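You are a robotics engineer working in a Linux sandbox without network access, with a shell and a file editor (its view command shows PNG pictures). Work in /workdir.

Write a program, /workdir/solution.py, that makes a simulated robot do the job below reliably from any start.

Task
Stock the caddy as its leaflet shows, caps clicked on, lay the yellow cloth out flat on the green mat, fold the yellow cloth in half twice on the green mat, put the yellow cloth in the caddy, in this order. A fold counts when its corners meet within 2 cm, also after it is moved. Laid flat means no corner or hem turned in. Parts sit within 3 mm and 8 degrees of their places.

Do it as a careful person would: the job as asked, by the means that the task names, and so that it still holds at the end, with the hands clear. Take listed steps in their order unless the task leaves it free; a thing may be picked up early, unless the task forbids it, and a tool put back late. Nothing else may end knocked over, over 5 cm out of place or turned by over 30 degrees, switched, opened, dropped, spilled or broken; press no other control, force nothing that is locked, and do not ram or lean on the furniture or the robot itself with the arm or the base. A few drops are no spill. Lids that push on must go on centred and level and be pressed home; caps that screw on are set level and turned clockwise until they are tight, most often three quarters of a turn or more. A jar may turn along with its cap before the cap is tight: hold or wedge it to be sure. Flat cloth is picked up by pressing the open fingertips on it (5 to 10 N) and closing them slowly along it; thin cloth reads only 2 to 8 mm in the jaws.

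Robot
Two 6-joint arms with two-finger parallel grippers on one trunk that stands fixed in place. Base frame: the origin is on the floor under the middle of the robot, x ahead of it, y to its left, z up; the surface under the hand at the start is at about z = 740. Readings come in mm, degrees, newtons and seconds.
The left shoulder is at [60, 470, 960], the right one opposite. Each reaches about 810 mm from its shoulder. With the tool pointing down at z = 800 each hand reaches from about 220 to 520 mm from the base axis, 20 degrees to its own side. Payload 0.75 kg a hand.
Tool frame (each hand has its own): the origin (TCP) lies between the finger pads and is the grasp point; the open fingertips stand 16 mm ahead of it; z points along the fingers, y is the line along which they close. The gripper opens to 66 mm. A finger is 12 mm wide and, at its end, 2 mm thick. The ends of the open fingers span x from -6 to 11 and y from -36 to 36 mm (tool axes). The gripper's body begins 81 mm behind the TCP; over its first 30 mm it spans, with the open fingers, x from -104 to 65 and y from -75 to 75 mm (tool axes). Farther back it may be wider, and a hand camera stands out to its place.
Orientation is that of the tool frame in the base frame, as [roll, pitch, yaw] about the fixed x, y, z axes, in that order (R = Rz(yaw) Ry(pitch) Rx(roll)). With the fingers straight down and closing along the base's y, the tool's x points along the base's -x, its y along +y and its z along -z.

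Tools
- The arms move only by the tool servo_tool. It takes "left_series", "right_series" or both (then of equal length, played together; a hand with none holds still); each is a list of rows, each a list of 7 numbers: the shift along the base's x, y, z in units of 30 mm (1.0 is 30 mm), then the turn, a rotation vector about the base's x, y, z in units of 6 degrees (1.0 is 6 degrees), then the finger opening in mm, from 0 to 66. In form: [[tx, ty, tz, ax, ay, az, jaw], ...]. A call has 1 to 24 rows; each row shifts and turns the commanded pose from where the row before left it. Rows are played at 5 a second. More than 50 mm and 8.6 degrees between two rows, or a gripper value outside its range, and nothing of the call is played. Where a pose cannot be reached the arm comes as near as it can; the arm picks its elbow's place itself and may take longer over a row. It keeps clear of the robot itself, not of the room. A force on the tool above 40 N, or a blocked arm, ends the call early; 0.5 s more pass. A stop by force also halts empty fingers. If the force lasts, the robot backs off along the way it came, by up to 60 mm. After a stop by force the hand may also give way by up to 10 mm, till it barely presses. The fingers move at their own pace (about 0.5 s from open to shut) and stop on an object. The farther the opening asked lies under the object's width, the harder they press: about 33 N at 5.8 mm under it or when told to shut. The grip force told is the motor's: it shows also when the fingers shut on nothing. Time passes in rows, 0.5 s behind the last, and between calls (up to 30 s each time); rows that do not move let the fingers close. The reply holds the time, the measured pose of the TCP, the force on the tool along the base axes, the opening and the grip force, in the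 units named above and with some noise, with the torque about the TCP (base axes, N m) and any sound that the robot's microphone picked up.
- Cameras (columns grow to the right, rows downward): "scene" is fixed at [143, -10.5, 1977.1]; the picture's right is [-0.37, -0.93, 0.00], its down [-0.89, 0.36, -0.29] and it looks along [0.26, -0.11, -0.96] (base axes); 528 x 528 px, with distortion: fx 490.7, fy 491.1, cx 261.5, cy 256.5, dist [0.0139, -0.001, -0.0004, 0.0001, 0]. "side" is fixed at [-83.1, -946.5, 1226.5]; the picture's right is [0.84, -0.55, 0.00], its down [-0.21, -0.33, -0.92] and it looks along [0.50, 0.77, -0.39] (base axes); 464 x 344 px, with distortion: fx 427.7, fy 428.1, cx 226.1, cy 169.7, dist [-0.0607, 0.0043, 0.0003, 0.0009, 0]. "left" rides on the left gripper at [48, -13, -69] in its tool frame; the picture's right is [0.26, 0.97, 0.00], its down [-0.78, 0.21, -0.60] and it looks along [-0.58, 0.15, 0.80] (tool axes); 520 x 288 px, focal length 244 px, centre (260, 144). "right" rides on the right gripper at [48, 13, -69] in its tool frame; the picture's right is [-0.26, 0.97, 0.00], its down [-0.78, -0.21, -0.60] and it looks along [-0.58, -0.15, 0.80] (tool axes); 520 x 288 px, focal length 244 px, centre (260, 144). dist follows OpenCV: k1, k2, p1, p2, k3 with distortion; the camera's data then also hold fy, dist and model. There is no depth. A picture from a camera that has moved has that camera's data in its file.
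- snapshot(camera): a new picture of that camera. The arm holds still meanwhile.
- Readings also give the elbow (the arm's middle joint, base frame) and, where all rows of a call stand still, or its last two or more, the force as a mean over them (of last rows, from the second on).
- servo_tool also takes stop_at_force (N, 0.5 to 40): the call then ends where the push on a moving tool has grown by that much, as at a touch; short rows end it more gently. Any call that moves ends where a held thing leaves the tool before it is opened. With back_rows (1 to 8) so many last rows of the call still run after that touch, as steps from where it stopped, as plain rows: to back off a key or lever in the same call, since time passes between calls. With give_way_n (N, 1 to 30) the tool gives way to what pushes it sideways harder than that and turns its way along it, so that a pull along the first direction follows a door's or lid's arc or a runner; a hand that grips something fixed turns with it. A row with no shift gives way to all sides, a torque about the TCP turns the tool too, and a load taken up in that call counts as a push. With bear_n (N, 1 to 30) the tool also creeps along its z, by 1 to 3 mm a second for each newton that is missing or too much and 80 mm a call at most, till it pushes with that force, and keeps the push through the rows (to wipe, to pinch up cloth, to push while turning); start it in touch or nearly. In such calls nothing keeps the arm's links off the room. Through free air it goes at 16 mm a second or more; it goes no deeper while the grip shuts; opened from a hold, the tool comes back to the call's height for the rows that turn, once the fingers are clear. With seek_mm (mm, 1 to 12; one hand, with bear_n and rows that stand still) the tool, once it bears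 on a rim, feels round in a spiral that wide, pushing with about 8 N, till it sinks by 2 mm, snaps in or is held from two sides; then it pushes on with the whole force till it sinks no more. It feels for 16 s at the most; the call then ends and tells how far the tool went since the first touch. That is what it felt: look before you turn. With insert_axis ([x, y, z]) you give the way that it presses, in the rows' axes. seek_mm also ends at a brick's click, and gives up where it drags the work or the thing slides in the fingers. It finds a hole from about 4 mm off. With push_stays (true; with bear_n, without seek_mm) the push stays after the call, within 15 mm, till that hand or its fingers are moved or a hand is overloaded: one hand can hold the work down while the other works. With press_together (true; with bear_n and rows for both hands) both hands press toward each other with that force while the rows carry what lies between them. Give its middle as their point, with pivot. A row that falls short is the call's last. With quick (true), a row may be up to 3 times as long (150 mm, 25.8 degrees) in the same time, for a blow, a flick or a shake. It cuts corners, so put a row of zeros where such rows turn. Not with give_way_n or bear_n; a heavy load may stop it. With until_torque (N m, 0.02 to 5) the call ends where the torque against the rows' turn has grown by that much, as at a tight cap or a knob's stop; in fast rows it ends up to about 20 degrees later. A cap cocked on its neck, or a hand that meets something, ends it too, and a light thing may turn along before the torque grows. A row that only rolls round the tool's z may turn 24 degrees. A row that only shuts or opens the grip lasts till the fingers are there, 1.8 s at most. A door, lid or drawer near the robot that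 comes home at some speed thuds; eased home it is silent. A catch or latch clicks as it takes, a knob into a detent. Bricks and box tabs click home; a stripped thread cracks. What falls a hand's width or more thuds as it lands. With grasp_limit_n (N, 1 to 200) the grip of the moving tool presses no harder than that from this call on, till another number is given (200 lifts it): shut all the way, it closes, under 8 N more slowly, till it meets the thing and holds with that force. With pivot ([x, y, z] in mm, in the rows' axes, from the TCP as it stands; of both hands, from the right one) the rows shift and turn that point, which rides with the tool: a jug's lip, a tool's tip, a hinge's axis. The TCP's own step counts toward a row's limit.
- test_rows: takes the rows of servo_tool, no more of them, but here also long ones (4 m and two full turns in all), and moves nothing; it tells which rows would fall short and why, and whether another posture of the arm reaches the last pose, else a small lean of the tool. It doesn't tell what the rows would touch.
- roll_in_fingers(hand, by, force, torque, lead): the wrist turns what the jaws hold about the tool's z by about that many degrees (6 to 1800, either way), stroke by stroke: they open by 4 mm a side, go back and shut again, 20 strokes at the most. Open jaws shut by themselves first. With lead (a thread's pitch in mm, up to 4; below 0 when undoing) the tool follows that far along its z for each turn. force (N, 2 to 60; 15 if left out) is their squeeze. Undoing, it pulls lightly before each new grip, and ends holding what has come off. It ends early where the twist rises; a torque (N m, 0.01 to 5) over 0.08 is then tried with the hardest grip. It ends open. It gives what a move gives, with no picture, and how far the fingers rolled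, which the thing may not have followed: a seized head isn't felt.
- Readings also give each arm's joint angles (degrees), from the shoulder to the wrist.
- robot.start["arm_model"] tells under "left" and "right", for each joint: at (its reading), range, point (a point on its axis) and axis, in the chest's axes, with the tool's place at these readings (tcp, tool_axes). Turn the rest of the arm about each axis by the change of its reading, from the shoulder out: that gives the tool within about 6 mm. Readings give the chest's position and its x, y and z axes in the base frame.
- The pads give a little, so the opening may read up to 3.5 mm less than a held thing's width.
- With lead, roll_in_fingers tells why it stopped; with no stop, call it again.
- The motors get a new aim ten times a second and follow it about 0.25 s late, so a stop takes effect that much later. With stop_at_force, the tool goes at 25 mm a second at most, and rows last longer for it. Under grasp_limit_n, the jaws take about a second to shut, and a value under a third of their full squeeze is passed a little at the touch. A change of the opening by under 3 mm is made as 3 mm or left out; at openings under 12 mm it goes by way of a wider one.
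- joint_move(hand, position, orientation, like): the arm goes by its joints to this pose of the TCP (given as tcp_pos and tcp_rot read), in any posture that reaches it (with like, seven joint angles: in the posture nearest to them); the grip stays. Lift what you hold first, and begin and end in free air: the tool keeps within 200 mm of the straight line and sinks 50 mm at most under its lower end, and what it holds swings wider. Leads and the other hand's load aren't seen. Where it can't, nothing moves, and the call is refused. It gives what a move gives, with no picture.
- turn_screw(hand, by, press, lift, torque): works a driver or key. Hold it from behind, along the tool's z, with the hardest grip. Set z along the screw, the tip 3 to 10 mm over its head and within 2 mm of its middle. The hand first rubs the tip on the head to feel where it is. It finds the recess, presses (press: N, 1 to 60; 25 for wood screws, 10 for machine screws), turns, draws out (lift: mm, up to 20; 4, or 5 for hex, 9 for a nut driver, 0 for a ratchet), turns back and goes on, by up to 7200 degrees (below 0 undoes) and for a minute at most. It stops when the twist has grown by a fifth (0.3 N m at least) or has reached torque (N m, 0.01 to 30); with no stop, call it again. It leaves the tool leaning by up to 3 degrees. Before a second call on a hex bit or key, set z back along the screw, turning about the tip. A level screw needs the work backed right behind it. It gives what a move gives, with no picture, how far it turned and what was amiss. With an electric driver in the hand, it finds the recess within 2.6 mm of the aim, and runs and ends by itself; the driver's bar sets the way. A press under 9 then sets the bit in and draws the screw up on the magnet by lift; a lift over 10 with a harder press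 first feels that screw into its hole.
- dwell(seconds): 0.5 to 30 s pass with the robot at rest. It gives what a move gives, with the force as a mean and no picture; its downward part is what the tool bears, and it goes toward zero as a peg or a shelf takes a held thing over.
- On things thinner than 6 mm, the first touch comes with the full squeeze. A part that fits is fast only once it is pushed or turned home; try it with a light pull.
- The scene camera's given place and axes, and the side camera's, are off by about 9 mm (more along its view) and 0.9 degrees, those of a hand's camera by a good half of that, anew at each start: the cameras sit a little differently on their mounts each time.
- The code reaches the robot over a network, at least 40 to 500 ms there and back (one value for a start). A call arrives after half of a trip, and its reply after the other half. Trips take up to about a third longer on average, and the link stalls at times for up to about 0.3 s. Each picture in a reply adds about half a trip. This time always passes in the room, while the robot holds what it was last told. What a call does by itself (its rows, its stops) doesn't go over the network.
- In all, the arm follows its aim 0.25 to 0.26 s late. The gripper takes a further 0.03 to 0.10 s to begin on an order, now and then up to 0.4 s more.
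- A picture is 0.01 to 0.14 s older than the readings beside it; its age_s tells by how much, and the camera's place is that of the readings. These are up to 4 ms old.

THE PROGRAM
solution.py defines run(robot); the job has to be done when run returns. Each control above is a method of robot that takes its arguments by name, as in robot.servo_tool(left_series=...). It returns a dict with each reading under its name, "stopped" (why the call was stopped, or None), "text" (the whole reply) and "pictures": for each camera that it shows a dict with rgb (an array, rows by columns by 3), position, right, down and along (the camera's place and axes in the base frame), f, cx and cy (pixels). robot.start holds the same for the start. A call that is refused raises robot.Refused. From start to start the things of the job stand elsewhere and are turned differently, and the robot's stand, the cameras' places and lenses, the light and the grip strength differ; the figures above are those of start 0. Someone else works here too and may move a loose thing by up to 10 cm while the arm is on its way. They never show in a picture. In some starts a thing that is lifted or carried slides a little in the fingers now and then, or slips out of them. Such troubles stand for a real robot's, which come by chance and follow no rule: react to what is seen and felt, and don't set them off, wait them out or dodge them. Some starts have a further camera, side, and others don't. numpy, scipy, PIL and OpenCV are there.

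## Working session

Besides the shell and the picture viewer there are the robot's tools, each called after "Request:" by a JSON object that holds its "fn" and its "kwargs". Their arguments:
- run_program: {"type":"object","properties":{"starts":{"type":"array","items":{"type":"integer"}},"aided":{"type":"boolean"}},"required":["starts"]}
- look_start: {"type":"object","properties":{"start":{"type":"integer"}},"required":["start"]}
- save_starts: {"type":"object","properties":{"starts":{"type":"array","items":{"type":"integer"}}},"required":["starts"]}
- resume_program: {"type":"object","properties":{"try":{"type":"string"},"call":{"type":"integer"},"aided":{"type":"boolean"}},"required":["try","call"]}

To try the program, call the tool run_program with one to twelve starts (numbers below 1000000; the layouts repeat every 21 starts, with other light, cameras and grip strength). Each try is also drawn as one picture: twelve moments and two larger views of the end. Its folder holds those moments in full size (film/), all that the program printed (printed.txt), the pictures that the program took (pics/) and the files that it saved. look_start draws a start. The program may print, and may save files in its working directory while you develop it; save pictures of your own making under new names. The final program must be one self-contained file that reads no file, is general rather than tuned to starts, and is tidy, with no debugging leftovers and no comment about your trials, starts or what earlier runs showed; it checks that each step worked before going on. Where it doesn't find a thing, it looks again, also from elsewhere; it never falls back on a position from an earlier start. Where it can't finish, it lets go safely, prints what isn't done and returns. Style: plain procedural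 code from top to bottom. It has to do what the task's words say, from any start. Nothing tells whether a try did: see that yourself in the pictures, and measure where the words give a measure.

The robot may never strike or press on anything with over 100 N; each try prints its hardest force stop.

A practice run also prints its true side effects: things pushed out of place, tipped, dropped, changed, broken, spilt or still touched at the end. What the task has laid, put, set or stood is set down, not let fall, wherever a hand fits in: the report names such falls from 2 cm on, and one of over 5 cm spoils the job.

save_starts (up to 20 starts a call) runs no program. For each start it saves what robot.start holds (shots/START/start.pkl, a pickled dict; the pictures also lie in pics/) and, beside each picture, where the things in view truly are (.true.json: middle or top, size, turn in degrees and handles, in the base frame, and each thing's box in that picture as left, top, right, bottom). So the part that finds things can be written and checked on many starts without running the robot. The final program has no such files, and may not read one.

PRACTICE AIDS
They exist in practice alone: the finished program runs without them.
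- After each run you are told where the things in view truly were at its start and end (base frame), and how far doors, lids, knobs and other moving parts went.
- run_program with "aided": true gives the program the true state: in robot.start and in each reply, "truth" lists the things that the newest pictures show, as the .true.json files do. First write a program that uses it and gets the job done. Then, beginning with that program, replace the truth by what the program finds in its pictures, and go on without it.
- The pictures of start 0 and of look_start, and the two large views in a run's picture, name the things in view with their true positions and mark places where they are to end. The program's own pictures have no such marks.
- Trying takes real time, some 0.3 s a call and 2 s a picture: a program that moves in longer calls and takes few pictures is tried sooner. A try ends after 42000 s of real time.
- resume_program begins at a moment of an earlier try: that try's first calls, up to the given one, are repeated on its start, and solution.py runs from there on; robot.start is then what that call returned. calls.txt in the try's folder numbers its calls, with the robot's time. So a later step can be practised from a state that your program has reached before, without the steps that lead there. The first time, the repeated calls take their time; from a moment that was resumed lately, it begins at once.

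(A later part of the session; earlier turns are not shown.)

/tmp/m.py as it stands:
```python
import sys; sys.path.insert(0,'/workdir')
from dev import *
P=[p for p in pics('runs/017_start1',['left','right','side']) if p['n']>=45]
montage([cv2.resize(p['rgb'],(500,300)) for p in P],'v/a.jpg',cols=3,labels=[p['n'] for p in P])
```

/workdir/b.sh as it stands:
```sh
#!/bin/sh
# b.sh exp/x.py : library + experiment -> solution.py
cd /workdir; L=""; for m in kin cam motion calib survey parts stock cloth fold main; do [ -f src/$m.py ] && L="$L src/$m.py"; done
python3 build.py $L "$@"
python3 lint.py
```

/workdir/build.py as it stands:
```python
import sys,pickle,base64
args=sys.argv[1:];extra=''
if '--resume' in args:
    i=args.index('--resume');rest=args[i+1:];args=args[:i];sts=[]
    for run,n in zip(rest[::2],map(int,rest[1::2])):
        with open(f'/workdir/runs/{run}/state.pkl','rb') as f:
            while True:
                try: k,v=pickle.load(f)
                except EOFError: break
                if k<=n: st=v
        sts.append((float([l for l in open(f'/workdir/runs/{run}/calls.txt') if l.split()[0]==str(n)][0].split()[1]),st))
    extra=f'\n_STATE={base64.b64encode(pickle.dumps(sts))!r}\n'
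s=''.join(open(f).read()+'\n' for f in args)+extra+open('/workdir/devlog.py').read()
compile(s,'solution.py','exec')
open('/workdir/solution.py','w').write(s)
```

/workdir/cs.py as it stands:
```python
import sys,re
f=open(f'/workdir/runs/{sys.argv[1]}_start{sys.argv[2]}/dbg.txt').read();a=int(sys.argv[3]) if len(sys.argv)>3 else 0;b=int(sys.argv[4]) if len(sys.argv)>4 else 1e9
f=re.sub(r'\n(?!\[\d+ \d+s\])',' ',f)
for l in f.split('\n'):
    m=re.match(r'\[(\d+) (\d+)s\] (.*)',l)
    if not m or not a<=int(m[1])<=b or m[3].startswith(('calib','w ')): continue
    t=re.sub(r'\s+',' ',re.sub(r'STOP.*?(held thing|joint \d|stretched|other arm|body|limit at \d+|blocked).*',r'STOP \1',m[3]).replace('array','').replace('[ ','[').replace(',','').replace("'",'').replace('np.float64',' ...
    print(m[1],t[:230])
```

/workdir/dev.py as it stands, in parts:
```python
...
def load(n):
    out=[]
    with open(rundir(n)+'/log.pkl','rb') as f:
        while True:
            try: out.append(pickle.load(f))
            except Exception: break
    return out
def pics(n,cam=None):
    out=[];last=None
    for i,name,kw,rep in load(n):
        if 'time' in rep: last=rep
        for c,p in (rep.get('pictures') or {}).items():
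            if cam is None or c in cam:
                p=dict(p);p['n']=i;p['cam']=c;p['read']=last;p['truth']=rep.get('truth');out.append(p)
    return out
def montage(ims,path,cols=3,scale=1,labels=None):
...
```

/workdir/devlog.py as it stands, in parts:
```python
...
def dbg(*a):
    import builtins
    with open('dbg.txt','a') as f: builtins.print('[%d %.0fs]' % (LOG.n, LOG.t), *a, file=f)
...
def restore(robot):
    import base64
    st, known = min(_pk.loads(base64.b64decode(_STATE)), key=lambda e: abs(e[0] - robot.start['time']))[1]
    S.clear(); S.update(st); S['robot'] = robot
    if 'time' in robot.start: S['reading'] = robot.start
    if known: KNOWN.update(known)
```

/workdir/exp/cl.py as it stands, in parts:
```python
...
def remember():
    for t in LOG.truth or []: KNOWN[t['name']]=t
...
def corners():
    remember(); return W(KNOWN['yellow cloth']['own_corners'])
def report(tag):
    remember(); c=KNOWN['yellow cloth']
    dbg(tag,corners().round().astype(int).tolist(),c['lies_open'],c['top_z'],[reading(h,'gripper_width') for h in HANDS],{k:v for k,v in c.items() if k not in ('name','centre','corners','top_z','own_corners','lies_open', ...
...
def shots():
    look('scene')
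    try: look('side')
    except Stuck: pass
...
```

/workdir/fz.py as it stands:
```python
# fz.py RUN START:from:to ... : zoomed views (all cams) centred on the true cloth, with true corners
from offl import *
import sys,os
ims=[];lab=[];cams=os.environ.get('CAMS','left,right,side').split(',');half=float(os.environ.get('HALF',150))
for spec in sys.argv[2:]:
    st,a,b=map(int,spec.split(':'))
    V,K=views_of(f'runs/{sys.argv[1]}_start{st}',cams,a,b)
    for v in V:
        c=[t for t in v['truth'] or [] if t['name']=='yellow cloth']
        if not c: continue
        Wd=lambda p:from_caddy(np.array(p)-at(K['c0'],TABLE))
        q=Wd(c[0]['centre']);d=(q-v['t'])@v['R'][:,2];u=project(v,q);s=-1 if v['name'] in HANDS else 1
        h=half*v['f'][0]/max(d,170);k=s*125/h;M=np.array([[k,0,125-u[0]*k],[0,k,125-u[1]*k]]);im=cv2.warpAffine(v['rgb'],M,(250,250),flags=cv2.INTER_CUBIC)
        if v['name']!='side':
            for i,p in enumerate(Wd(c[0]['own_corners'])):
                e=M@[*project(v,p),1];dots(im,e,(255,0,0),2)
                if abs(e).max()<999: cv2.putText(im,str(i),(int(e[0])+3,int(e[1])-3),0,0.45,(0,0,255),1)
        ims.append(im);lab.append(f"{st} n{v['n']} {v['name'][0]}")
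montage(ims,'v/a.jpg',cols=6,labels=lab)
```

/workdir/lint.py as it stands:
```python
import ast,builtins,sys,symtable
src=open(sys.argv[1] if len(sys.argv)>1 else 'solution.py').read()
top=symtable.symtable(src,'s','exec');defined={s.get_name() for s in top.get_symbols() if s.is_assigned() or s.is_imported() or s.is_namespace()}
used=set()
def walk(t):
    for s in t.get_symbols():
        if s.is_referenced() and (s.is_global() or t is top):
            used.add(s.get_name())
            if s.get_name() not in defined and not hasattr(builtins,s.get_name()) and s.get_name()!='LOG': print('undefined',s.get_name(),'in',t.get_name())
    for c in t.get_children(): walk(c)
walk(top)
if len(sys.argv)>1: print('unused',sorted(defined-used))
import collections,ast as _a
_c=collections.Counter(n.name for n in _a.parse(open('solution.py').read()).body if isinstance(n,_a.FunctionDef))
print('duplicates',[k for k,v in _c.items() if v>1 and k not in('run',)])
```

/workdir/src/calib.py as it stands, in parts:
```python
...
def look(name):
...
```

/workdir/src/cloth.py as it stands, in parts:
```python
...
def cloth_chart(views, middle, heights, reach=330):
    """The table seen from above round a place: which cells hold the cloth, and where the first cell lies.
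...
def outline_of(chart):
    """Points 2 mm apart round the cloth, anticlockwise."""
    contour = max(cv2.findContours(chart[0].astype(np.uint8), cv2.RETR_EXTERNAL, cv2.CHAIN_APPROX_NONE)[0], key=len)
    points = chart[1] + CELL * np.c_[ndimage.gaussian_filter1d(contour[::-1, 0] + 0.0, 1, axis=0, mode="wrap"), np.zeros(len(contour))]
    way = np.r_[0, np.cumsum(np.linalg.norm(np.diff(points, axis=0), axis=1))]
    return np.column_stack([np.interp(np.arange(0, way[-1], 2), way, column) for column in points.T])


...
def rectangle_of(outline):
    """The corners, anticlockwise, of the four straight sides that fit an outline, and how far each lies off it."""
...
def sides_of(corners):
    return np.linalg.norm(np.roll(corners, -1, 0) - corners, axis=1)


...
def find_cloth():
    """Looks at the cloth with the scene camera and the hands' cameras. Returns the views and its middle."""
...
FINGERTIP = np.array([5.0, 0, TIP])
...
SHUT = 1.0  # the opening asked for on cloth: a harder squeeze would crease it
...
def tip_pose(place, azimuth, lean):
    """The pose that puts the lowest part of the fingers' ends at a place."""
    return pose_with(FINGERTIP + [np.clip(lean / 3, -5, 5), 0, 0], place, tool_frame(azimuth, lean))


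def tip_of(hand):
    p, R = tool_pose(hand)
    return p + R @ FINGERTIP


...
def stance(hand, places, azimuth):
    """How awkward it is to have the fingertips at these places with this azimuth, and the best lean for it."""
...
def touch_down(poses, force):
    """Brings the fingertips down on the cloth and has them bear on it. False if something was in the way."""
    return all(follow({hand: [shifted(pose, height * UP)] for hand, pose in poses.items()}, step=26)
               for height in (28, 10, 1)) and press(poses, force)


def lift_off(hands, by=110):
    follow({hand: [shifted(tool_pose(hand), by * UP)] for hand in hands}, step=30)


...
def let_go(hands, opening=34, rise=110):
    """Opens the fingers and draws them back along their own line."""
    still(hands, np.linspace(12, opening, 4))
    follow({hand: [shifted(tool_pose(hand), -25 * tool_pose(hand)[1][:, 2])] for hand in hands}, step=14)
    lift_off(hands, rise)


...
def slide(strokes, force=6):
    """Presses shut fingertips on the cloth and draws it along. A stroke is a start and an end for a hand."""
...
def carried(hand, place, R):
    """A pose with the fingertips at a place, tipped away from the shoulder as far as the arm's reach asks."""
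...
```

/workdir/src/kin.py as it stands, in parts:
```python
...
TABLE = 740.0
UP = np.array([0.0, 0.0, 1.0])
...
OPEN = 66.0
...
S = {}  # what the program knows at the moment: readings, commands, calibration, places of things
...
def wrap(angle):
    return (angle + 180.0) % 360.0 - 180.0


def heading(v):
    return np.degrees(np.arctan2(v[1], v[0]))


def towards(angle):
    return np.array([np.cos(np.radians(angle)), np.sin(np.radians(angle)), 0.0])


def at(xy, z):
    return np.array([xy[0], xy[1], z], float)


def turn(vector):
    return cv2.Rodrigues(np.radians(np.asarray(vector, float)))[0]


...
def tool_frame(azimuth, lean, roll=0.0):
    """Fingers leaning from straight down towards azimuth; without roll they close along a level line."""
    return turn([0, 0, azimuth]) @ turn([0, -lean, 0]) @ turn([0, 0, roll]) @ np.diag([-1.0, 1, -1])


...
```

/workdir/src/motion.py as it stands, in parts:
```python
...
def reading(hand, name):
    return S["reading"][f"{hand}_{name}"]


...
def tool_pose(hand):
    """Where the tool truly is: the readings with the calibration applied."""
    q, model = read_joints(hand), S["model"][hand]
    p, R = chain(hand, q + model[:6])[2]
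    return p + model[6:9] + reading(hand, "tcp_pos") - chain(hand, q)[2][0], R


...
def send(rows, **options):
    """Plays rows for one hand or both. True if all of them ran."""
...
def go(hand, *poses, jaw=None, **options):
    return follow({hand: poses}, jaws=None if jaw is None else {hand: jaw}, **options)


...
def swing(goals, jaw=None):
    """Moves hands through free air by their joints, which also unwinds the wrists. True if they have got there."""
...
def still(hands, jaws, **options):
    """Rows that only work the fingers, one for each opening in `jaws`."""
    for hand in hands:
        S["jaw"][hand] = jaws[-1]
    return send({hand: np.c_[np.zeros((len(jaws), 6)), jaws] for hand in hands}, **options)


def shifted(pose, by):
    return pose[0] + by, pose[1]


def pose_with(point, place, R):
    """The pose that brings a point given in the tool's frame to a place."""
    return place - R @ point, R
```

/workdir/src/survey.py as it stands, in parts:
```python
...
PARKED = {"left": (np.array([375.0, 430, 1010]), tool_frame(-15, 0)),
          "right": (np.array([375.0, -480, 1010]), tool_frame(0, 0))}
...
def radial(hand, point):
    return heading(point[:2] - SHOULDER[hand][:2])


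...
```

View /workdir/v/a.jpg

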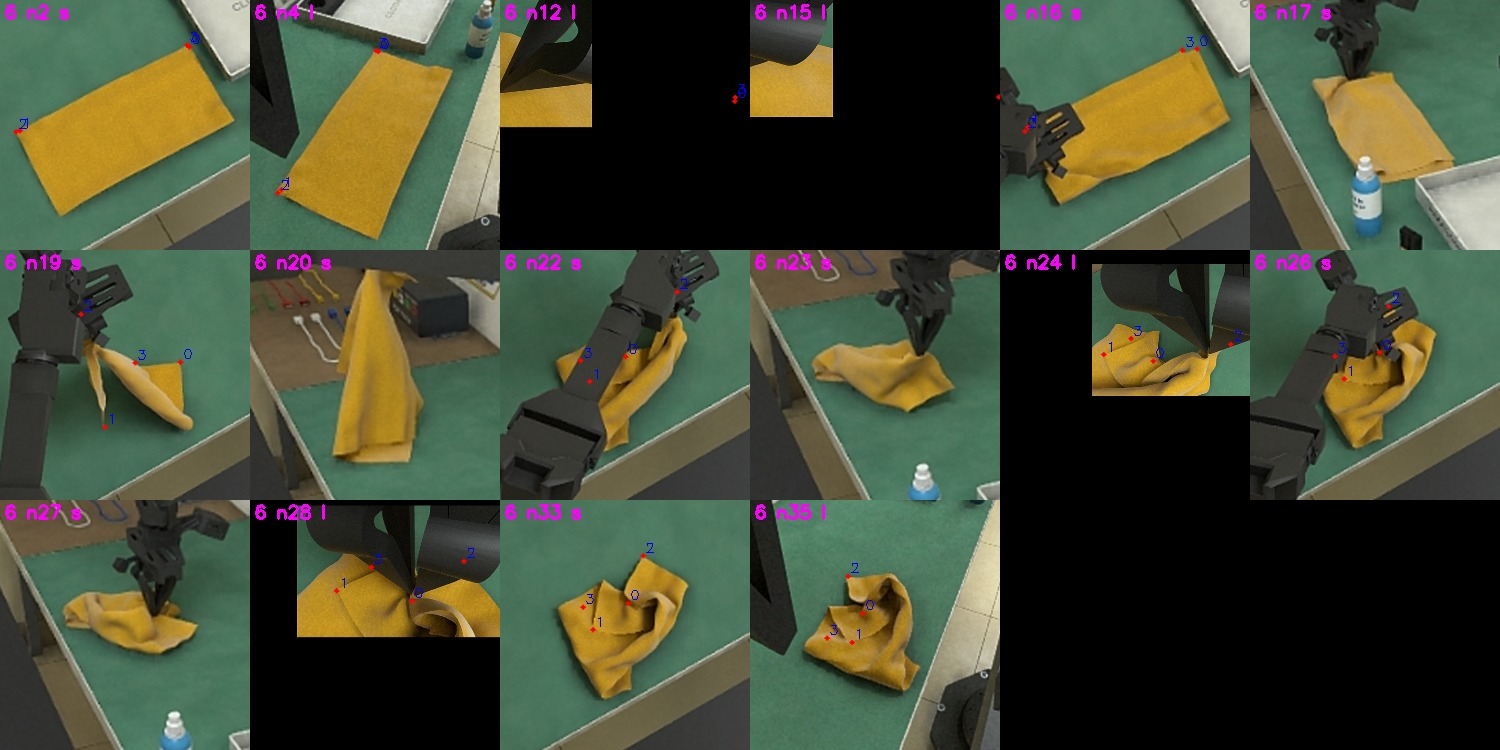

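```bash
cd /workdir && cat > t30.py <<'E'
import sys
from dev import *
L=load(f'runs/{sys.argv[1]}')
a,b=int(sys.argv[2]),int(sys.argv[3]);h=sys.argv[4] if len(sys.argv)>4 else 'left'
for n,name,kw,r in L:
    if a<=n<=b and 'time' in r and name!='snapshot':
        rows=np.array(kw.get(h+'_series',[[0]*7]))
        print(n,r['time'],len(rows),(rows[:,:3].sum(0)*30).round(1),r[h+'_tcp_pos'],r[h+'_tcp_rot'],'F',r[h+'_contact_force'],r[h+'_gripper_width'],r[h+'_grasp_force'],r['stopped'])
E
python3 t30.py 033_start6 8 18; cat dev.py | head -30; ls runs/033_start6/pics | head -30
```

```text
8 169.6 4 [  5.9  -0.7 -79.5] [390.1, 152.1, 789.3] [-171.9, -1.9, -176.7] F [-1.3, 0.6, 3.5] 51.2 0.0 None
9 170.4 1 [  6.6  -4.7 -14.6] [392.2, 149.8, 771.4] [-172.0, -2.0, -176.7] F [-6.8, 5.2, 3.8] 51.2 0.1 None
10 171.2 1 [ -4.8   5.9 -13.1] [392.2, 152.2, 762.5] [-172.0, -1.8, -176.7] F [1.3, -1.8, 3.1] 51.2 0.1 None
11 172.4 3 [-4.1  3.6 -6.7] [392.2, 152.7, 761.3] [-171.9, -1.9, -176.7] F [2.3, -2.5, 13.4] 51.0 0.0 None
13 174.8 12 [ -0.1 -24.   -1.4] [393.3, 156.1, 760.6] [-173.9, -3.1, -174.8] F [0.8, -1.2, 0.2] 42.0 0.0 stopped in row 9 (left hand): the force on the tool passed its limit at 40 N (the readings are from after the stop); the commanded pose is now the measured one
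14 178.1 2 [0. 0. 0.] [395.9, 159.7, 760.9] [-173.9, -3.2, -174.4] F [1.2, 0.5, 3.6] 10.0 10.4 None
18 181.7 13 [ -1.5 105.6 292.5] [394.9, 260.3, 1044.4] [-177.0, -2.3, -179.1] F [1.8, 0.1, -5.9] 2.0 13.3 None
import pickle,glob,numpy as np,cv2
np.set_printoptions(precision=2,suppress=True,linewidth=200)
def rundir(n):
    return glob.glob('/workdir/runs/%03d_*'%int(n))[0] if str(n).isdigit() else n
def load(n):
    out=[]
    with open(rundir(n)+'/log.pkl','rb') as f:
        while True:
            try: out.append(pickle.load(f))
            except Exception: break
    return out
def pics(n,cam=None):
    out=[];last=None
    for i,name,kw,rep in load(n):
        if 'time' in rep: last=rep
        for c,p in (rep.get('pictures') or {}).items():
            if cam is None or c in cam:
                p=dict(p);p['n']=i;p['cam']=c;p['read']=last;p['truth']=rep.get('truth');out.append(p)
    return out
def montage(ims,path,cols=3,scale=1,labels=None):
    o=[]
    h=max(i.shape[0] for i in ims);w=max(i.shape[1] for i in ims)
    for k,im in enumerate(ims):
        if im.ndim==2: im=np.dstack([im]*3)
        b=np.zeros((h,w,3),np.uint8);b[:im.shape[0],:im.shape[1]]=im
        b=cv2.resize(b,None,fx=scale,fy=scale,interpolation=cv2.INTER_CUBIC if scale>1 else cv2.INTER_AREA)
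        b=np.ascontiguousarray(b[:,:,::-1])
        if labels: cv2.putText(b,str(labels[k]),(4,18),0,0.6,(255,0,255),2)
        o.append(b)
    while len(o)%cols:o.append(np.zeros_like(o[0]))
122_scene.json
122_scene.png
124_left.json
124_left.png
125_right.json
125_right.png
133_left.json
133_left.png
137_left.json
137_left.png
138_scene.json
138_scene.png
139_side.json
139_side.png
141_scene.json
141_scene.png
142_side.json
142_side.png
144_scene.json
144_scene.png
145_side.json
145_side.png
146_left.json
146_left.png
148_scene.json
148_scene.png
149_side.json
149_side.png
150_left.json
150_left.png
```

```bash
cd /workdir
cat > exp/f7.py <<'E'
def shut_hard(hands, limit=200, step=4):
    jaws = np.arange(SHUT, max(S["jaw"][hand] for hand in hands) - 3, step)[::-1]
    send({hand: np.array([[0, 0, -0.004, 0, 0, 0, jaw] for jaw in jaws]) for hand in hands}, grasp_limit_n=limit)
    still(hands, [SHUT] * 2)
def trial(place, force, opening):
    h = 'left'; pose = tip_pose(place, 0, 0); c0 = corners()
    swing({h: shifted(pose, 60 * UP)}, opening); touch_down({h: pose}, force); f = reading(h, 'contact_force'); z = tip_of(h)[2] - TABLE
    shut_hard([h]); w = reading(h, 'gripper_width'); remember(); c1 = corners(); look(h)
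    go(h, shifted(tool_pose(h), 45 * UP), step=12); shots(); w2 = reading(h, 'gripper_width'); c2 = corners()
    dbg('trial', force, opening, 'F', f, 'z', round(z, 1), 'w', w, w2, 'dy', (c1 - c0)[:, 1].round(), 'lifted dy', (c2 - c0)[:, 1].round())
    go(h, shifted(tool_pose(h), -35 * UP), step=12); let_go([h], rise=30)
def flatten():
    c = corners(); lo, hi = c[:, 1].min(), c[:, 1].max(); x = c[:, 0].mean() - 60
    slide({'left': (at([x, hi - 25], TABLE), at([x, hi + 45], TABLE))}, 12); report('flattened')
def run(robot):
    restore(robot); swing({'right': PARKED['right']})
    for y, force in ((110, 20), (20, 28), (-60, 13)):
        trial(at([378, y], TABLE), force, 60)
    shots()
E
./b.sh exp/cl.py exp/f7.py --resume 022_start6 96 022_start3 91
```

```text
undefined TAB in quick_prepare
duplicates ['release']
```

Request:
{"fn": "resume_program", "kwargs": {"try": "022_start6", "call": 96, "aided": true}}

```text
start 6: the program ran to its end; ended at 218 s after 45 calls; force stops 0; side effects: none; picture: runs/034_start6/film.png
truly, at the start (base frame, mm): blue spray bottle middle [288.0, -202.0, 793.0], turned -95.0 degrees; swab tube middle [374.0, -412.0, 781.0], turned -82.0 degrees; yellow dusting brush middle [292.0, -328.0, 785.0], turned -67.0 degrees; red air puffer middle [394.0, -41.0, 796.0], turned -152.0 degrees; orange spray cap middle [329.0, -424.0, 752.0], turned -143.0 degrees; green swab lid middle [361.0, -104.0, 748.0], turned 57.0 degrees; yellow cloth middle [506.0, 65.0, 756.0], its own corners [[463.0, 108.0, 741.0], [424.0, 38.0, 754.0], [586.0, -8.0, 741.0], [534.0, 128.0, 742.0]], 29% lying open; green mat top [574.0, 15.0, 740.0], turned -90.0 degrees; caddy top [471.0, -260.0, 744.0], turned -90.0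 degrees; white cleaning caddy middle [500.0, -260.0, 754.0], turned -90.0 degrees; caddy leaflet middle [764.0, -210.0, 873.0], turned -95.0 degrees
truly, at the end (base frame, mm): blue spray bottle middle [288.0, -202.0, 793.0], turned -95.0 degrees; swab tube middle [374.0, -412.0, 781.0], turned -82.0 degrees; yellow dusting brush middle [292.0, -328.0, 785.0], turned -67.0 degrees; red air puffer middle [486.0, -543.0, 763.0], turned 168.0 degrees; orange spray cap middle [329.0, -424.0, 752.0], turned -143.0 degrees; green swab lid middle [416.0, -446.0, 748.0], turned 160.0 degrees; yellow cloth middle [388.0, 28.0, 747.0], its own corners [[442.0, -131.0, 741.0], [460.0, 158.0, 741.0], [426.0, 155.0, 743.0], [434.0, -76.0, 743.0]], 44% lying open; green mat top [574.0, 15.0, 740.0], turned -90.0 degrees; caddy top [471.0, -260.0, 744.0], turned -90.0 degrees; brass thumb nut middle [357.0, -570.0, 750.0], turned -90.0 degrees; finned aluminium block middle [447.0, -599.0, 757.0], turned -87.0 degrees; brass thumb nut middle [357.0, -626.0, 750.0], turned -90.0 degrees; burnt processor middle [262.0, -583.0, 755.0], turned -90.0 degrees; white cleaning caddy middle [500.0, -260.0, 754.0], turned -90.0 degrees; pink chip rest middle [262.0, -583.0, 746.0], turned -90.0 degrees; black clamp bar middle [257.0, -768.0, 744.0], turned -88.0 degrees
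```

```bash
cd /workdir; python3 cs.py 034 6 | cut -c1-220; python3 - <<'E'
from dev import *
P=pics('runs/034_start6',['left'])[1:]
montage([p['rgb'] for p in P],'v/b.jpg',cols=3,labels=[p['n'] for p in P])
E
CAMS=side,scene HALF=170 python3 fz.py 034 6:1:100
```

```text
12 trial 20 60 F [6.4 -7.1 28.5] z 2.1 w 8.2 2.0 dy [3. 1. -1. 25.] lifted dy [4. 3. -14. 30.]
27 trial 28 60 F [12.8 -16.9 30.4] z 2.0 w 8.5 2.5 dy [1. 0. -4. 19.] lifted dy [1. 0. -7. 28.]
33 STOP joint 2
39 trial 13 60 F [5.3 -9.2 -0.1] z 25.1 w 0.0 0.0 dy [0. 0. 0. 0.] lifted dy [0. 0. 0. 0.]
```

View /workdir/v/a.jpg

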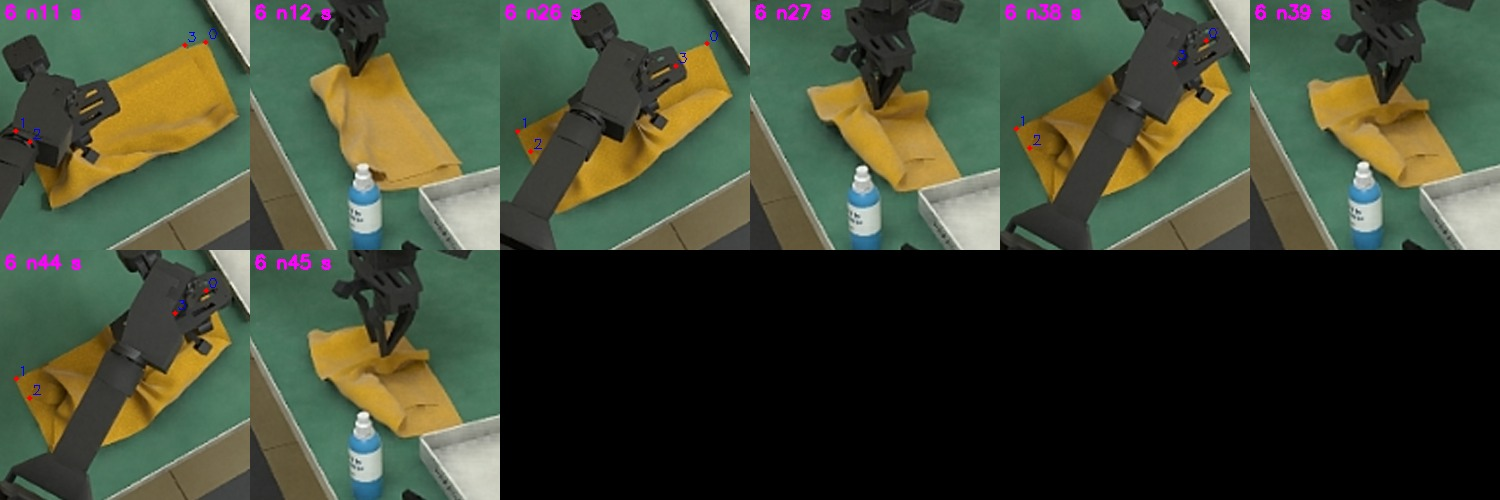

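```bash
cd /workdir
python3 - <<'E'
from dev import *
P=pics('runs/033_start6',['left'])[2:4]+pics('runs/034_start6',['left'])[1:2]+pics('runs/029_start3',['left'])[:0]
montage([p['rgb'] for p in P],'v/b.jpg',cols=3,labels=[p['n'] for p in P])
E
```

```text
(no output)
```

View /workdir/v/b.jpg

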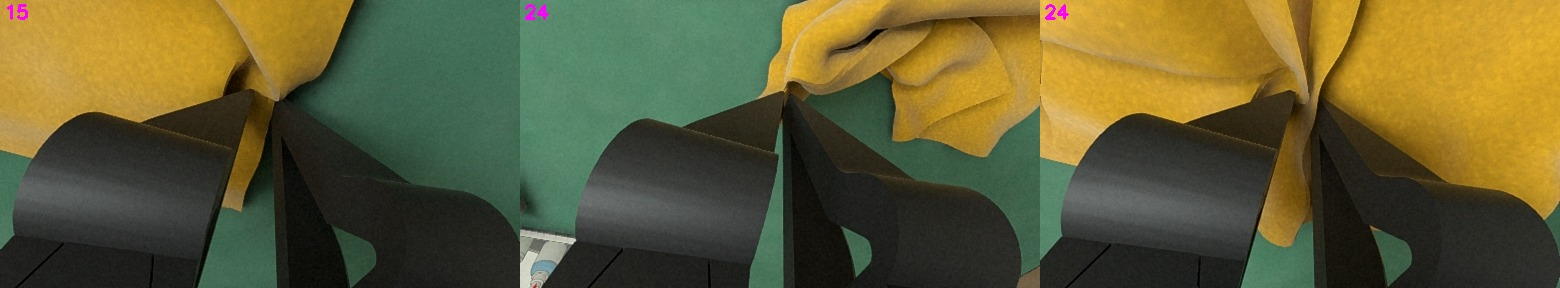

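```bash
cd /workdir && cat > exp/f8.py <<'E'
def trial(h, end, inward, down, force, asym, opening=50, inside=44):
    az = min((heading(inward) + 90, heading(inward) - 90), key=lambda a: abs(wrap(a - radial(h, end))))
    lean = stance(h, [end + 40 * inward, end], az)[1]
    R = turn(down * np.cross(inward, UP)) @ tool_frame(az, lean); s = np.sin(np.radians(down))
    pose = pose_with(FINGERTIP + [np.clip(lean / 3, -5, 5), 0, 0], end + (inside - opening / 2) * inward + opening / 2 * s * UP, R); c0 = corners()
    swing({h: shifted(pose, 60 * UP)}, opening); touch_down({h: pose}, force); f = reading(h, 'contact_force'); t0 = tip_of(h) - end
    jaws = np.arange(SHUT, opening - 3, 4)[::-1]; row = [*((asym * inward - opening / 4 * s * UP) / len(jaws) / 30), 0, 0, 0]
    send({h: np.array([[*row, j] for j in jaws])}, grasp_limit_n=200); still([h], [SHUT] * 2)
    w = reading(h, 'gripper_width'); t1 = tip_of(h) - end; f1 = reading(h, 'contact_force'); look(h); c1 = corners()
    go(h, shifted(tool_pose(h), 50 * UP), step=16); look(h); w2 = reading(h, 'gripper_width'); c2 = corners()
    dbg('trial', h, down, force, asym, 'lean', lean, 'F', f, f1, 'tip', t0, t1, 'w', w, w2, 'd', ((c1 - c0) @ inward).round(), 'lifted z', (c2[:, 2] - TABLE).round())
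    go(h, shifted(tool_pose(h), -35 * UP - 18 * inward), step=18); still([h], [20, 36]); lift_off([h], 50)
def run(robot):
    restore(robot); X, Y = towards(0), towards(90); swing({'right': PARKED['right']})
    trial('left', at([380, 167], TABLE), -Y, 4.5, 2, 20)
    c = corners(); trial('left', at([c[:, 0].max() - 2, 50], TABLE), -X, 4.5, 2, 0)
    swing({'left': PARKED['left']})
    c = corners(); trial('right', at([375, c[:, 1].min() - 1], TABLE), Y, 22, 2, 24)
    shots()
E
./b.sh exp/cl.py exp/f8.py --resume 022_start6 96 022_start3 91
```

```text
undefined TAB in quick_prepare
duplicates ['release']
```

Request:
{"fn": "resume_program", "kwargs": {"try": "022_start6", "call": 96, "aided": true}}

```text
start 6: the program ran to its end; ended at 216 s after 43 calls; force stops 0; side effects: none; picture: runs/035_start6/film.png
truly, at the start (base frame, mm): blue spray bottle middle [288.0, -202.0, 793.0], turned -95.0 degrees; swab tube middle [374.0, -412.0, 781.0], turned -82.0 degrees; yellow dusting brush middle [292.0, -328.0, 785.0], turned -67.0 degrees; red air puffer middle [394.0, -41.0, 796.0], turned -152.0 degrees; orange spray cap middle [329.0, -424.0, 752.0], turned -143.0 degrees; green swab lid middle [361.0, -104.0, 748.0], turned 57.0 degrees; yellow cloth middle [506.0, 65.0, 756.0], its own corners [[463.0, 108.0, 741.0], [424.0, 38.0, 754.0], [586.0, -8.0, 741.0], [534.0, 128.0, 742.0]], 29% lying open; green mat top [574.0, 15.0, 740.0], turned -90.0 degrees; caddy top [471.0, -260.0, 744.0], turned -90.0 degrees; white cleaning caddy middle [500.0, -260.0, 754.0], turned -90.0 degrees; caddy leaflet middle [764.0, -210.0, 873.0], turned -95.0 degrees
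truly, at the end (base frame, mm): blue spray bottle middle [288.0, -202.0, 793.0], turned -95.0 degrees; swab tube middle [374.0, -412.0, 781.0], turned -82.0 degrees; yellow dusting brush middle [292.0, -328.0, 785.0], turned -67.0 degrees; red air puffer middle [486.0, -543.0, 763.0], turned 168.0 degrees; orange spray cap middle [329.0, -424.0, 752.0], turned -143.0 degrees; green swab lid middle [416.0, -446.0, 748.0], turned 160.0 degrees; yellow cloth middle [405.0, 28.0, 746.0], its own corners [[456.0, -110.0, 741.0], [467.0, 155.0, 741.0], [491.0, 117.0, 741.0], [476.0, -102.0, 741.0]], 46% lying open; green mat top [574.0, 15.0, 740.0], turned -90.0 degrees; caddy top [471.0, -260.0, 744.0], turned -90.0 degrees; white cleaning caddy middle [500.0, -260.0, 754.0], turned -90.0 degrees; caddy leaflet middle [764.0, -210.0, 873.0], turned -95.0 degrees; white data lead middle [392.0, 722.0, 743.0]; blue network lead middle [467.0, 723.0, 743.0]
```

```bash
cd /workdir; python3 cs.py 035 6 | cut -c1-260; python3 - <<'E'
from dev import *
P=pics('runs/035_start6',['left','right','side'])
montage([p['rgb'][:288] if p['cam']!='side' else p['rgb'][40:328] for p in P],'v/b.jpg',cols=2,labels=[p['n'] for p in P])
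E
```

```text
11 trial left 4.5 2 20 lean 0 F [-3.9 2.3 6.5|-6.4 8.9 9.4] tip [-0.6 -19.3 2.4|3.8 -33.4 2.4] w 2.8 2.8 d [0. 7. 20. -1.] lifted z [1. 78. 87. 4.]
24 trial left 4.5 2 0 lean 10 F [-7.7 5.1 3.6|3.8 -2.9 8.2] tip [-16.4 -4.4 3. |-15.1 -3.5 3.2] w 3.0 3.0 d [-8. -13. -22. -26.] lifted z [1. 1. 1. 1.]
38 trial right 22 2 24 lean 10 F [1.7 0.9 5.9|-6.7 -8.3 5.0] tip [3.2 19.5 9.9|2.1 38.1 1. ] w 1.8 1.8 d [3. 0. 0. -1.] lifted z [1. 1. 1. 2.]
```

View /workdir/v/b.jpg

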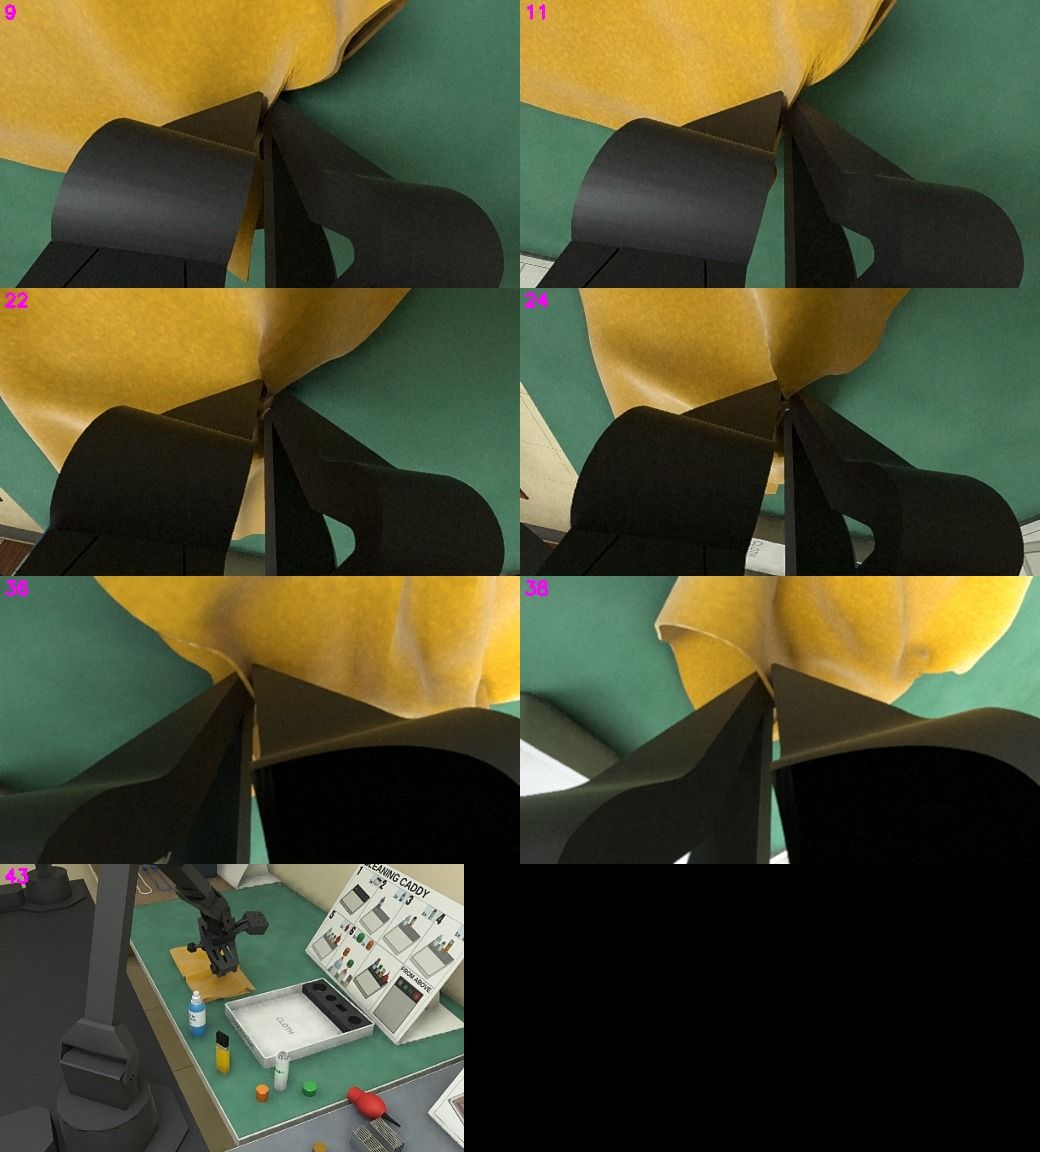

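```bash
cd /workdir
cat > exp/f6.py <<'E'
def see(tag, heights=(6,)):
    views, middle = find_cloth()
    cs, flaw = rectangle_of(outline_of(cloth_chart(views, middle, heights)))
    report(tag); dbg('  flaw', round(flaw, 1), sides_of(cs).round(), cs[:, :2].round().tolist())
    return cs, views
def take_end(end, inward, down=4.5, asym=20, opening=50, inside=44, h='left'):
    R = turn(down * np.cross(inward, UP)) @ tool_frame(heading(inward) + 90, 0); s = np.sin(np.radians(down))
    pose = pose_with(FINGERTIP, end + (inside - opening / 2) * inward + opening / 2 * s * UP, R)
    swing({'right': PARKED['right']}); swing({h: shifted(pose, 60 * UP)}, opening); touch_down({h: pose}, 2)
    jaws = np.arange(SHUT, opening - 3, 4)[::-1]; row = [*((asym * inward - opening / 4 * s * UP) / len(jaws) / 30), 0, 0, 0]
    send({h: np.array([[*row, j] for j in jaws])}, grasp_limit_n=200); still([h], [SHUT] * 2)
    report('pinched'); dbg('tip', tip_of('left') - end); shots()
    return at(tip_of('left'), TABLE)
Y = towards(90)
def tp(place, tilt=0): return carried('left', place, turn([tilt, 0, 0]) @ tool_frame(0, 0))
def low_end():
    c = corners(); return at(c[np.argsort(c[:, 2])[:2]].mean(0), TABLE)
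def fold_a(p):
    b = at([p[0], 270], TABLE)
    go('left', tp(p + 70 * UP), tp(b + 285 * UP), step=26); shots(); report('hang')
    go('left', *[tp(b - y * Y + z * UP) for y, z in ((5, 250), (65, 205), (190, 90))], step=22); shots(); report('half'); dbg('tip', tip_of('left'))
    f = low_end(); f[0] = p[0]
    go('left', *[tp(f - y * Y + z * UP) for y, z in ((130, 75), (75, 50), (34, 24))], step=14); shots(); report('over'); dbg('tip', tip_of('left'))
    let_go(['left']); swing(PARKED, OPEN); shots(); report('FOLD2')
def run(robot):
    restore(robot)
    fold_a(take_end(at([380, 167], TABLE), -Y))
E
./b.sh exp/cl.py exp/f6.py --resume 022_start6 96 022_start3 91
```

```text
undefined TAB in quick_prepare
duplicates ['release']
```

Request:
{"fn": "resume_program", "kwargs": {"try": "022_start6", "call": 96, "aided": true}}

```text
start 6: the program ran to its end; ended at 186 s after 25 calls; force stops 0; side effects: none; picture: runs/036_start6/film.png
truly, at the start (base frame, mm): blue spray bottle middle [288.0, -202.0, 793.0], turned -95.0 degrees; swab tube middle [374.0, -412.0, 781.0], turned -82.0 degrees; yellow dusting brush middle [292.0, -328.0, 785.0], turned -67.0 degrees; red air puffer middle [394.0, -41.0, 796.0], turned -152.0 degrees; orange spray cap middle [329.0, -424.0, 752.0], turned -143.0 degrees; green swab lid middle [361.0, -104.0, 748.0], turned 57.0 degrees; yellow cloth middle [506.0, 65.0, 756.0], its own corners [[463.0, 108.0, 741.0], [424.0, 38.0, 754.0], [586.0, -8.0, 741.0], [534.0, 128.0, 742.0]], 29% lying open; green mat top [574.0, 15.0, 740.0], turned -90.0 degrees; caddy top [471.0, -260.0, 744.0], turned -90.0 degrees; white cleaning caddy middle [500.0, -260.0, 754.0], turned -90.0 degrees; caddy leaflet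 middle [764.0, -210.0, 873.0], turned -95.0 degrees
truly, at the end (base frame, mm): blue spray bottle middle [288.0, -202.0, 793.0], turned -95.0 degrees; swab tube middle [374.0, -412.0, 781.0], turned -82.0 degrees; yellow dusting brush middle [292.0, -328.0, 785.0], turned -67.0 degrees; red air puffer middle [486.0, -543.0, 763.0], turned 168.0 degrees; orange spray cap middle [329.0, -424.0, 752.0], turned -143.0 degrees; green swab lid middle [416.0, -446.0, 748.0], turned 160.0 degrees; yellow cloth middle [393.0, 186.0, 756.0], its own corners [[459.0, 221.0, 743.0], [440.0, 174.0, 768.0], [446.0, 163.0, 766.0], [445.0, 229.0, 741.0]], 21% lying open; green mat top [574.0, 15.0, 740.0], turned -90.0 degrees; caddy top [471.0, -260.0, 744.0], turned -90.0 degrees; brass thumb nut middle [357.0, -570.0, 750.0], turned -90.0 degrees; finned aluminium block middle [447.0, -599.0, 757.0], turned -87.0 degrees; brass thumb nut middle [357.0, -626.0, 750.0], turned -90.0 degrees; burnt processor middle [262.0, -583.0, 755.0], turned -90.0 degrees; pink chip rest middle [262.0, -583.0, 746.0], turned -90.0 degrees; white cleaning caddy middle [500.0, -260.0, 754.0], turned -90.0 degrees; white data lead middle [392.0, 722.0, 743.0]
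```

```bash
cd /workdir; python3 cs.py 036 6 | cut -c1-220; CAMS=side,scene HALF=170 python3 fz.py 036 6:1:100
```

```text
8 pinched [[447 -130 741|420 150 769|434 150 783|450 -127 744]] 0.46 783.0 [3.0 65.5]
8 tip [5.7 -37.4 2.3]
13 hang [[449 220 765|432 262 1041|444 248 1049|436 231 762]] 0.07 1049.0 [3.0 65.5]
16 half [[449 227 744|427 73 834|431 57 829|435 235 741]] 0.24 851.0 [3.0 65.5]
16 tip [381.9 83.9 829.3]
19 over [[449 227 743|427 185 774|435 177 774|435 235 741]] 0.21 788.0 [3.0 65.5]
19 tip [382.2 197. 763.3]
25 FOLD2 [[449 227 743|431 180 768|437 169 766|435 235 741]] 0.21 787.0 [66.0 65.5]
```

View /workdir/v/a.jpg

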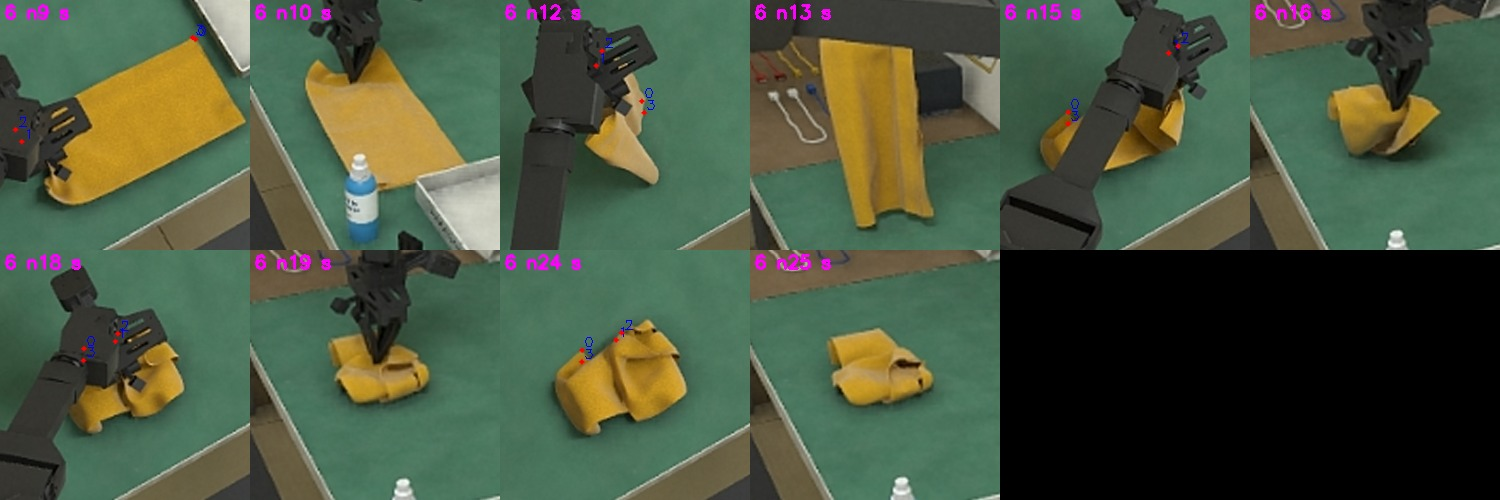

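```bash
cd /workdir
cat > exp/f9.py <<'E'
def take_end(end, inward, down=4.5, asym=20, opening=50, inside=44, h='left'):
    R = turn(down * np.cross(inward, UP)) @ tool_frame(0, 0); s = np.sin(np.radians(down))
    pose = pose_with(FINGERTIP, end + (inside - opening / 2) * inward + opening / 2 * s * UP, R)
    swing({'right': PARKED['right']}); swing({h: shifted(pose, 60 * UP)}, opening); touch_down({h: pose}, 2)
    jaws = np.arange(SHUT, opening - 3, 4)[::-1]; row = [*((asym * inward - opening / 4 * s * UP) / len(jaws) / 30), 0, 0, 0]
    send({h: np.array([[*row, j] for j in jaws])}, grasp_limit_n=200); still([h], [SHUT] * 2)
    report('pinched'); dbg('tip', tip_of('left') - end)
    return at(tip_of('left'), TABLE)
Y = towards(90)
def tp(place, tilt=0): return carried('left', place, turn([-tilt, 0, 0]) @ tool_frame(0, 0))
def fold_d(asym):
    c = corners(); y0, y1 = np.sort(c[:, 1])[:2].mean(), np.sort(c[:, 1])[2:].mean(); x = c[:, 0].mean() - 72
    p = take_end(at([x, y0], TABLE), Y, asym=asym); shots(); look('left')
    travel = y1 - 32 - p[1]
    arc = [tp(p + s * travel * Y + z * UP, t) for s, z, t in ((.08, 40, 10), (.28, 72, 25), (.5, 80, 40), (.72, 66, 50), (.9, 38, 50), (1, 18, 50))]
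    go('left', *arc[:3], step=18); shots(); report('mid')
    go('left', *arc[3:], step=18); shots(); look('left'); report('over'); dbg('tip', tip_of('left'))
    up = tool_pose('left')[1][:, 1]; up = up * np.sign(up[2])
    send({'left': np.array([[*(up * 5 / 30), 0, 0, 0, j] for j in (11, 21, 31, 41)])}); S['jaw']['left'] = 41; shots(); look('left'); report('open')
    go('left', shifted(tool_pose('left'), 50 * Y), step=12); report('away'); lift_off(['left']); swing(PARKED, OPEN); shots(); report('FOLD2')
def run(robot):
    restore(robot)
    p = take_end(at([380, 167], TABLE), -Y, asym=0)
    go('left', tp(p + 12 * Y + 14 * UP), tp(p + 125 * Y + 14 * UP), step=24); let_go(['left'], rise=50); report('moved')
    fold_d(16)
E
./b.sh exp/cl.py exp/f9.py --resume 022_start6 96 022_start3 91
```

```text
undefined TAB in quick_prepare
duplicates ['release']
```

Request:
{"fn": "resume_program", "kwargs": {"try": "022_start6", "call": 96, "aided": true}}

```text
start 6: the program ran to its end; ended at 206 s after 39 calls; force stops 0; side effects: none; picture: runs/037_start6/film.png
truly, at the start (base frame, mm): blue spray bottle middle [288.0, -202.0, 793.0], turned -95.0 degrees; swab tube middle [374.0, -412.0, 781.0], turned -82.0 degrees; yellow dusting brush middle [292.0, -328.0, 785.0], turned -67.0 degrees; red air puffer middle [394.0, -41.0, 796.0], turned -152.0 degrees; orange spray cap middle [329.0, -424.0, 752.0], turned -143.0 degrees; green swab lid middle [361.0, -104.0, 748.0], turned 57.0 degrees; yellow cloth middle [506.0, 65.0, 756.0], its own corners [[463.0, 108.0, 741.0], [424.0, 38.0, 754.0], [586.0, -8.0, 741.0], [534.0, 128.0, 742.0]], 29% lying open; green mat top [574.0, 15.0, 740.0], turned -90.0 degrees; caddy top [471.0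, -260.0, 744.0], turned -90.0 degrees; white cleaning caddy middle [500.0, -260.0, 754.0], turned -90.0 degrees; caddy leaflet middle [764.0, -210.0, 873.0], turned -95.0 degrees
truly, at the end (base frame, mm): blue spray bottle middle [288.0, -202.0, 793.0], turned -95.0 degrees; swab tube middle [374.0, -412.0, 781.0], turned -82.0 degrees; yellow dusting brush middle [292.0, -328.0, 785.0], turned -67.0 degrees; red air puffer middle [486.0, -543.0, 763.0], turned 168.0 degrees; orange spray cap middle [329.0, -424.0, 752.0], turned -143.0 degrees; green swab lid middle [416.0, -446.0, 748.0], turned 160.0 degrees; yellow cloth middle [391.0, 190.0, 746.0], its own corners [[483.0, 97.0, 743.0], [451.0, 281.0, 741.0], [459.0, 291.0, 743.0], [442.0, 268.0, 749.0]], 34% lying open; green mat top [574.0, 15.0, 740.0], turned -90.0 degrees; caddy top [471.0, -260.0, 744.0], turned -90.0 degrees; brass thumb nut middle [357.0, -570.0, 750.0], turned -90.0 degrees; finned aluminium block middle [447.0, -599.0, 757.0], turned -87.0 degrees; brass thumb nut middle [357.0, -626.0, 750.0], turned -90.0 degrees; burnt processor middle [262.0, -583.0, 755.0], turned -90.0 degrees; pink chip rest middle [262.0, -583.0, 746.0], turned -90.0 degrees; white cleaning caddy middle [500.0, -260.0, 754.0], turned -90.0 degrees; white data lead middle [392.0, 722.0, 743.0]
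```

```bash
cd /workdir; python3 cs.py 037 6 | cut -c1-220; CAMS=side,scene,left HALF=150 python3 fz.py 037 6:1:100
```

```text
8 pinched [[446 -129 741|438 166 741|448 173 755|450 -119 743]] 0.48 760.0 [2.5 65.5]
8 tip [4.9 -20.1 2.6]
12 moved [[432 -7 741|440 287 741|448 297 742|438 4 743]] 0.5 759.0 [33.5 65.5]
20 pinched [[425 -5 741|440 287 741|448 297 742|433 5 743]] 0.49 756.0 [6.0 65.5]
20 tip [-2.4 23.9 5. ]
26 mid [[429 -5 742|440 287 741|448 297 742|405 191 783]] 0.43 822.0 [1.8 65.5]
30 over [[473 103 743|440 287 741|448 297 742|431 274 748]] 0.34 772.0 [1.8 65.5]
30 tip [363.8 258.7 762.2]
34 open [[475 104 743|440 287 741|448 297 743|431 274 749]] 0.34 770.0 [41.5 65.5]
35 away [[475 104 743|440 287 741|448 297 743|431 274 749]] 0.34 770.0 [41.5 65.5]
39 FOLD2 [[475 104 743|440 287 741|448 297 743|431 274 749]] 0.34 770.0 [66.0 65.5]
```

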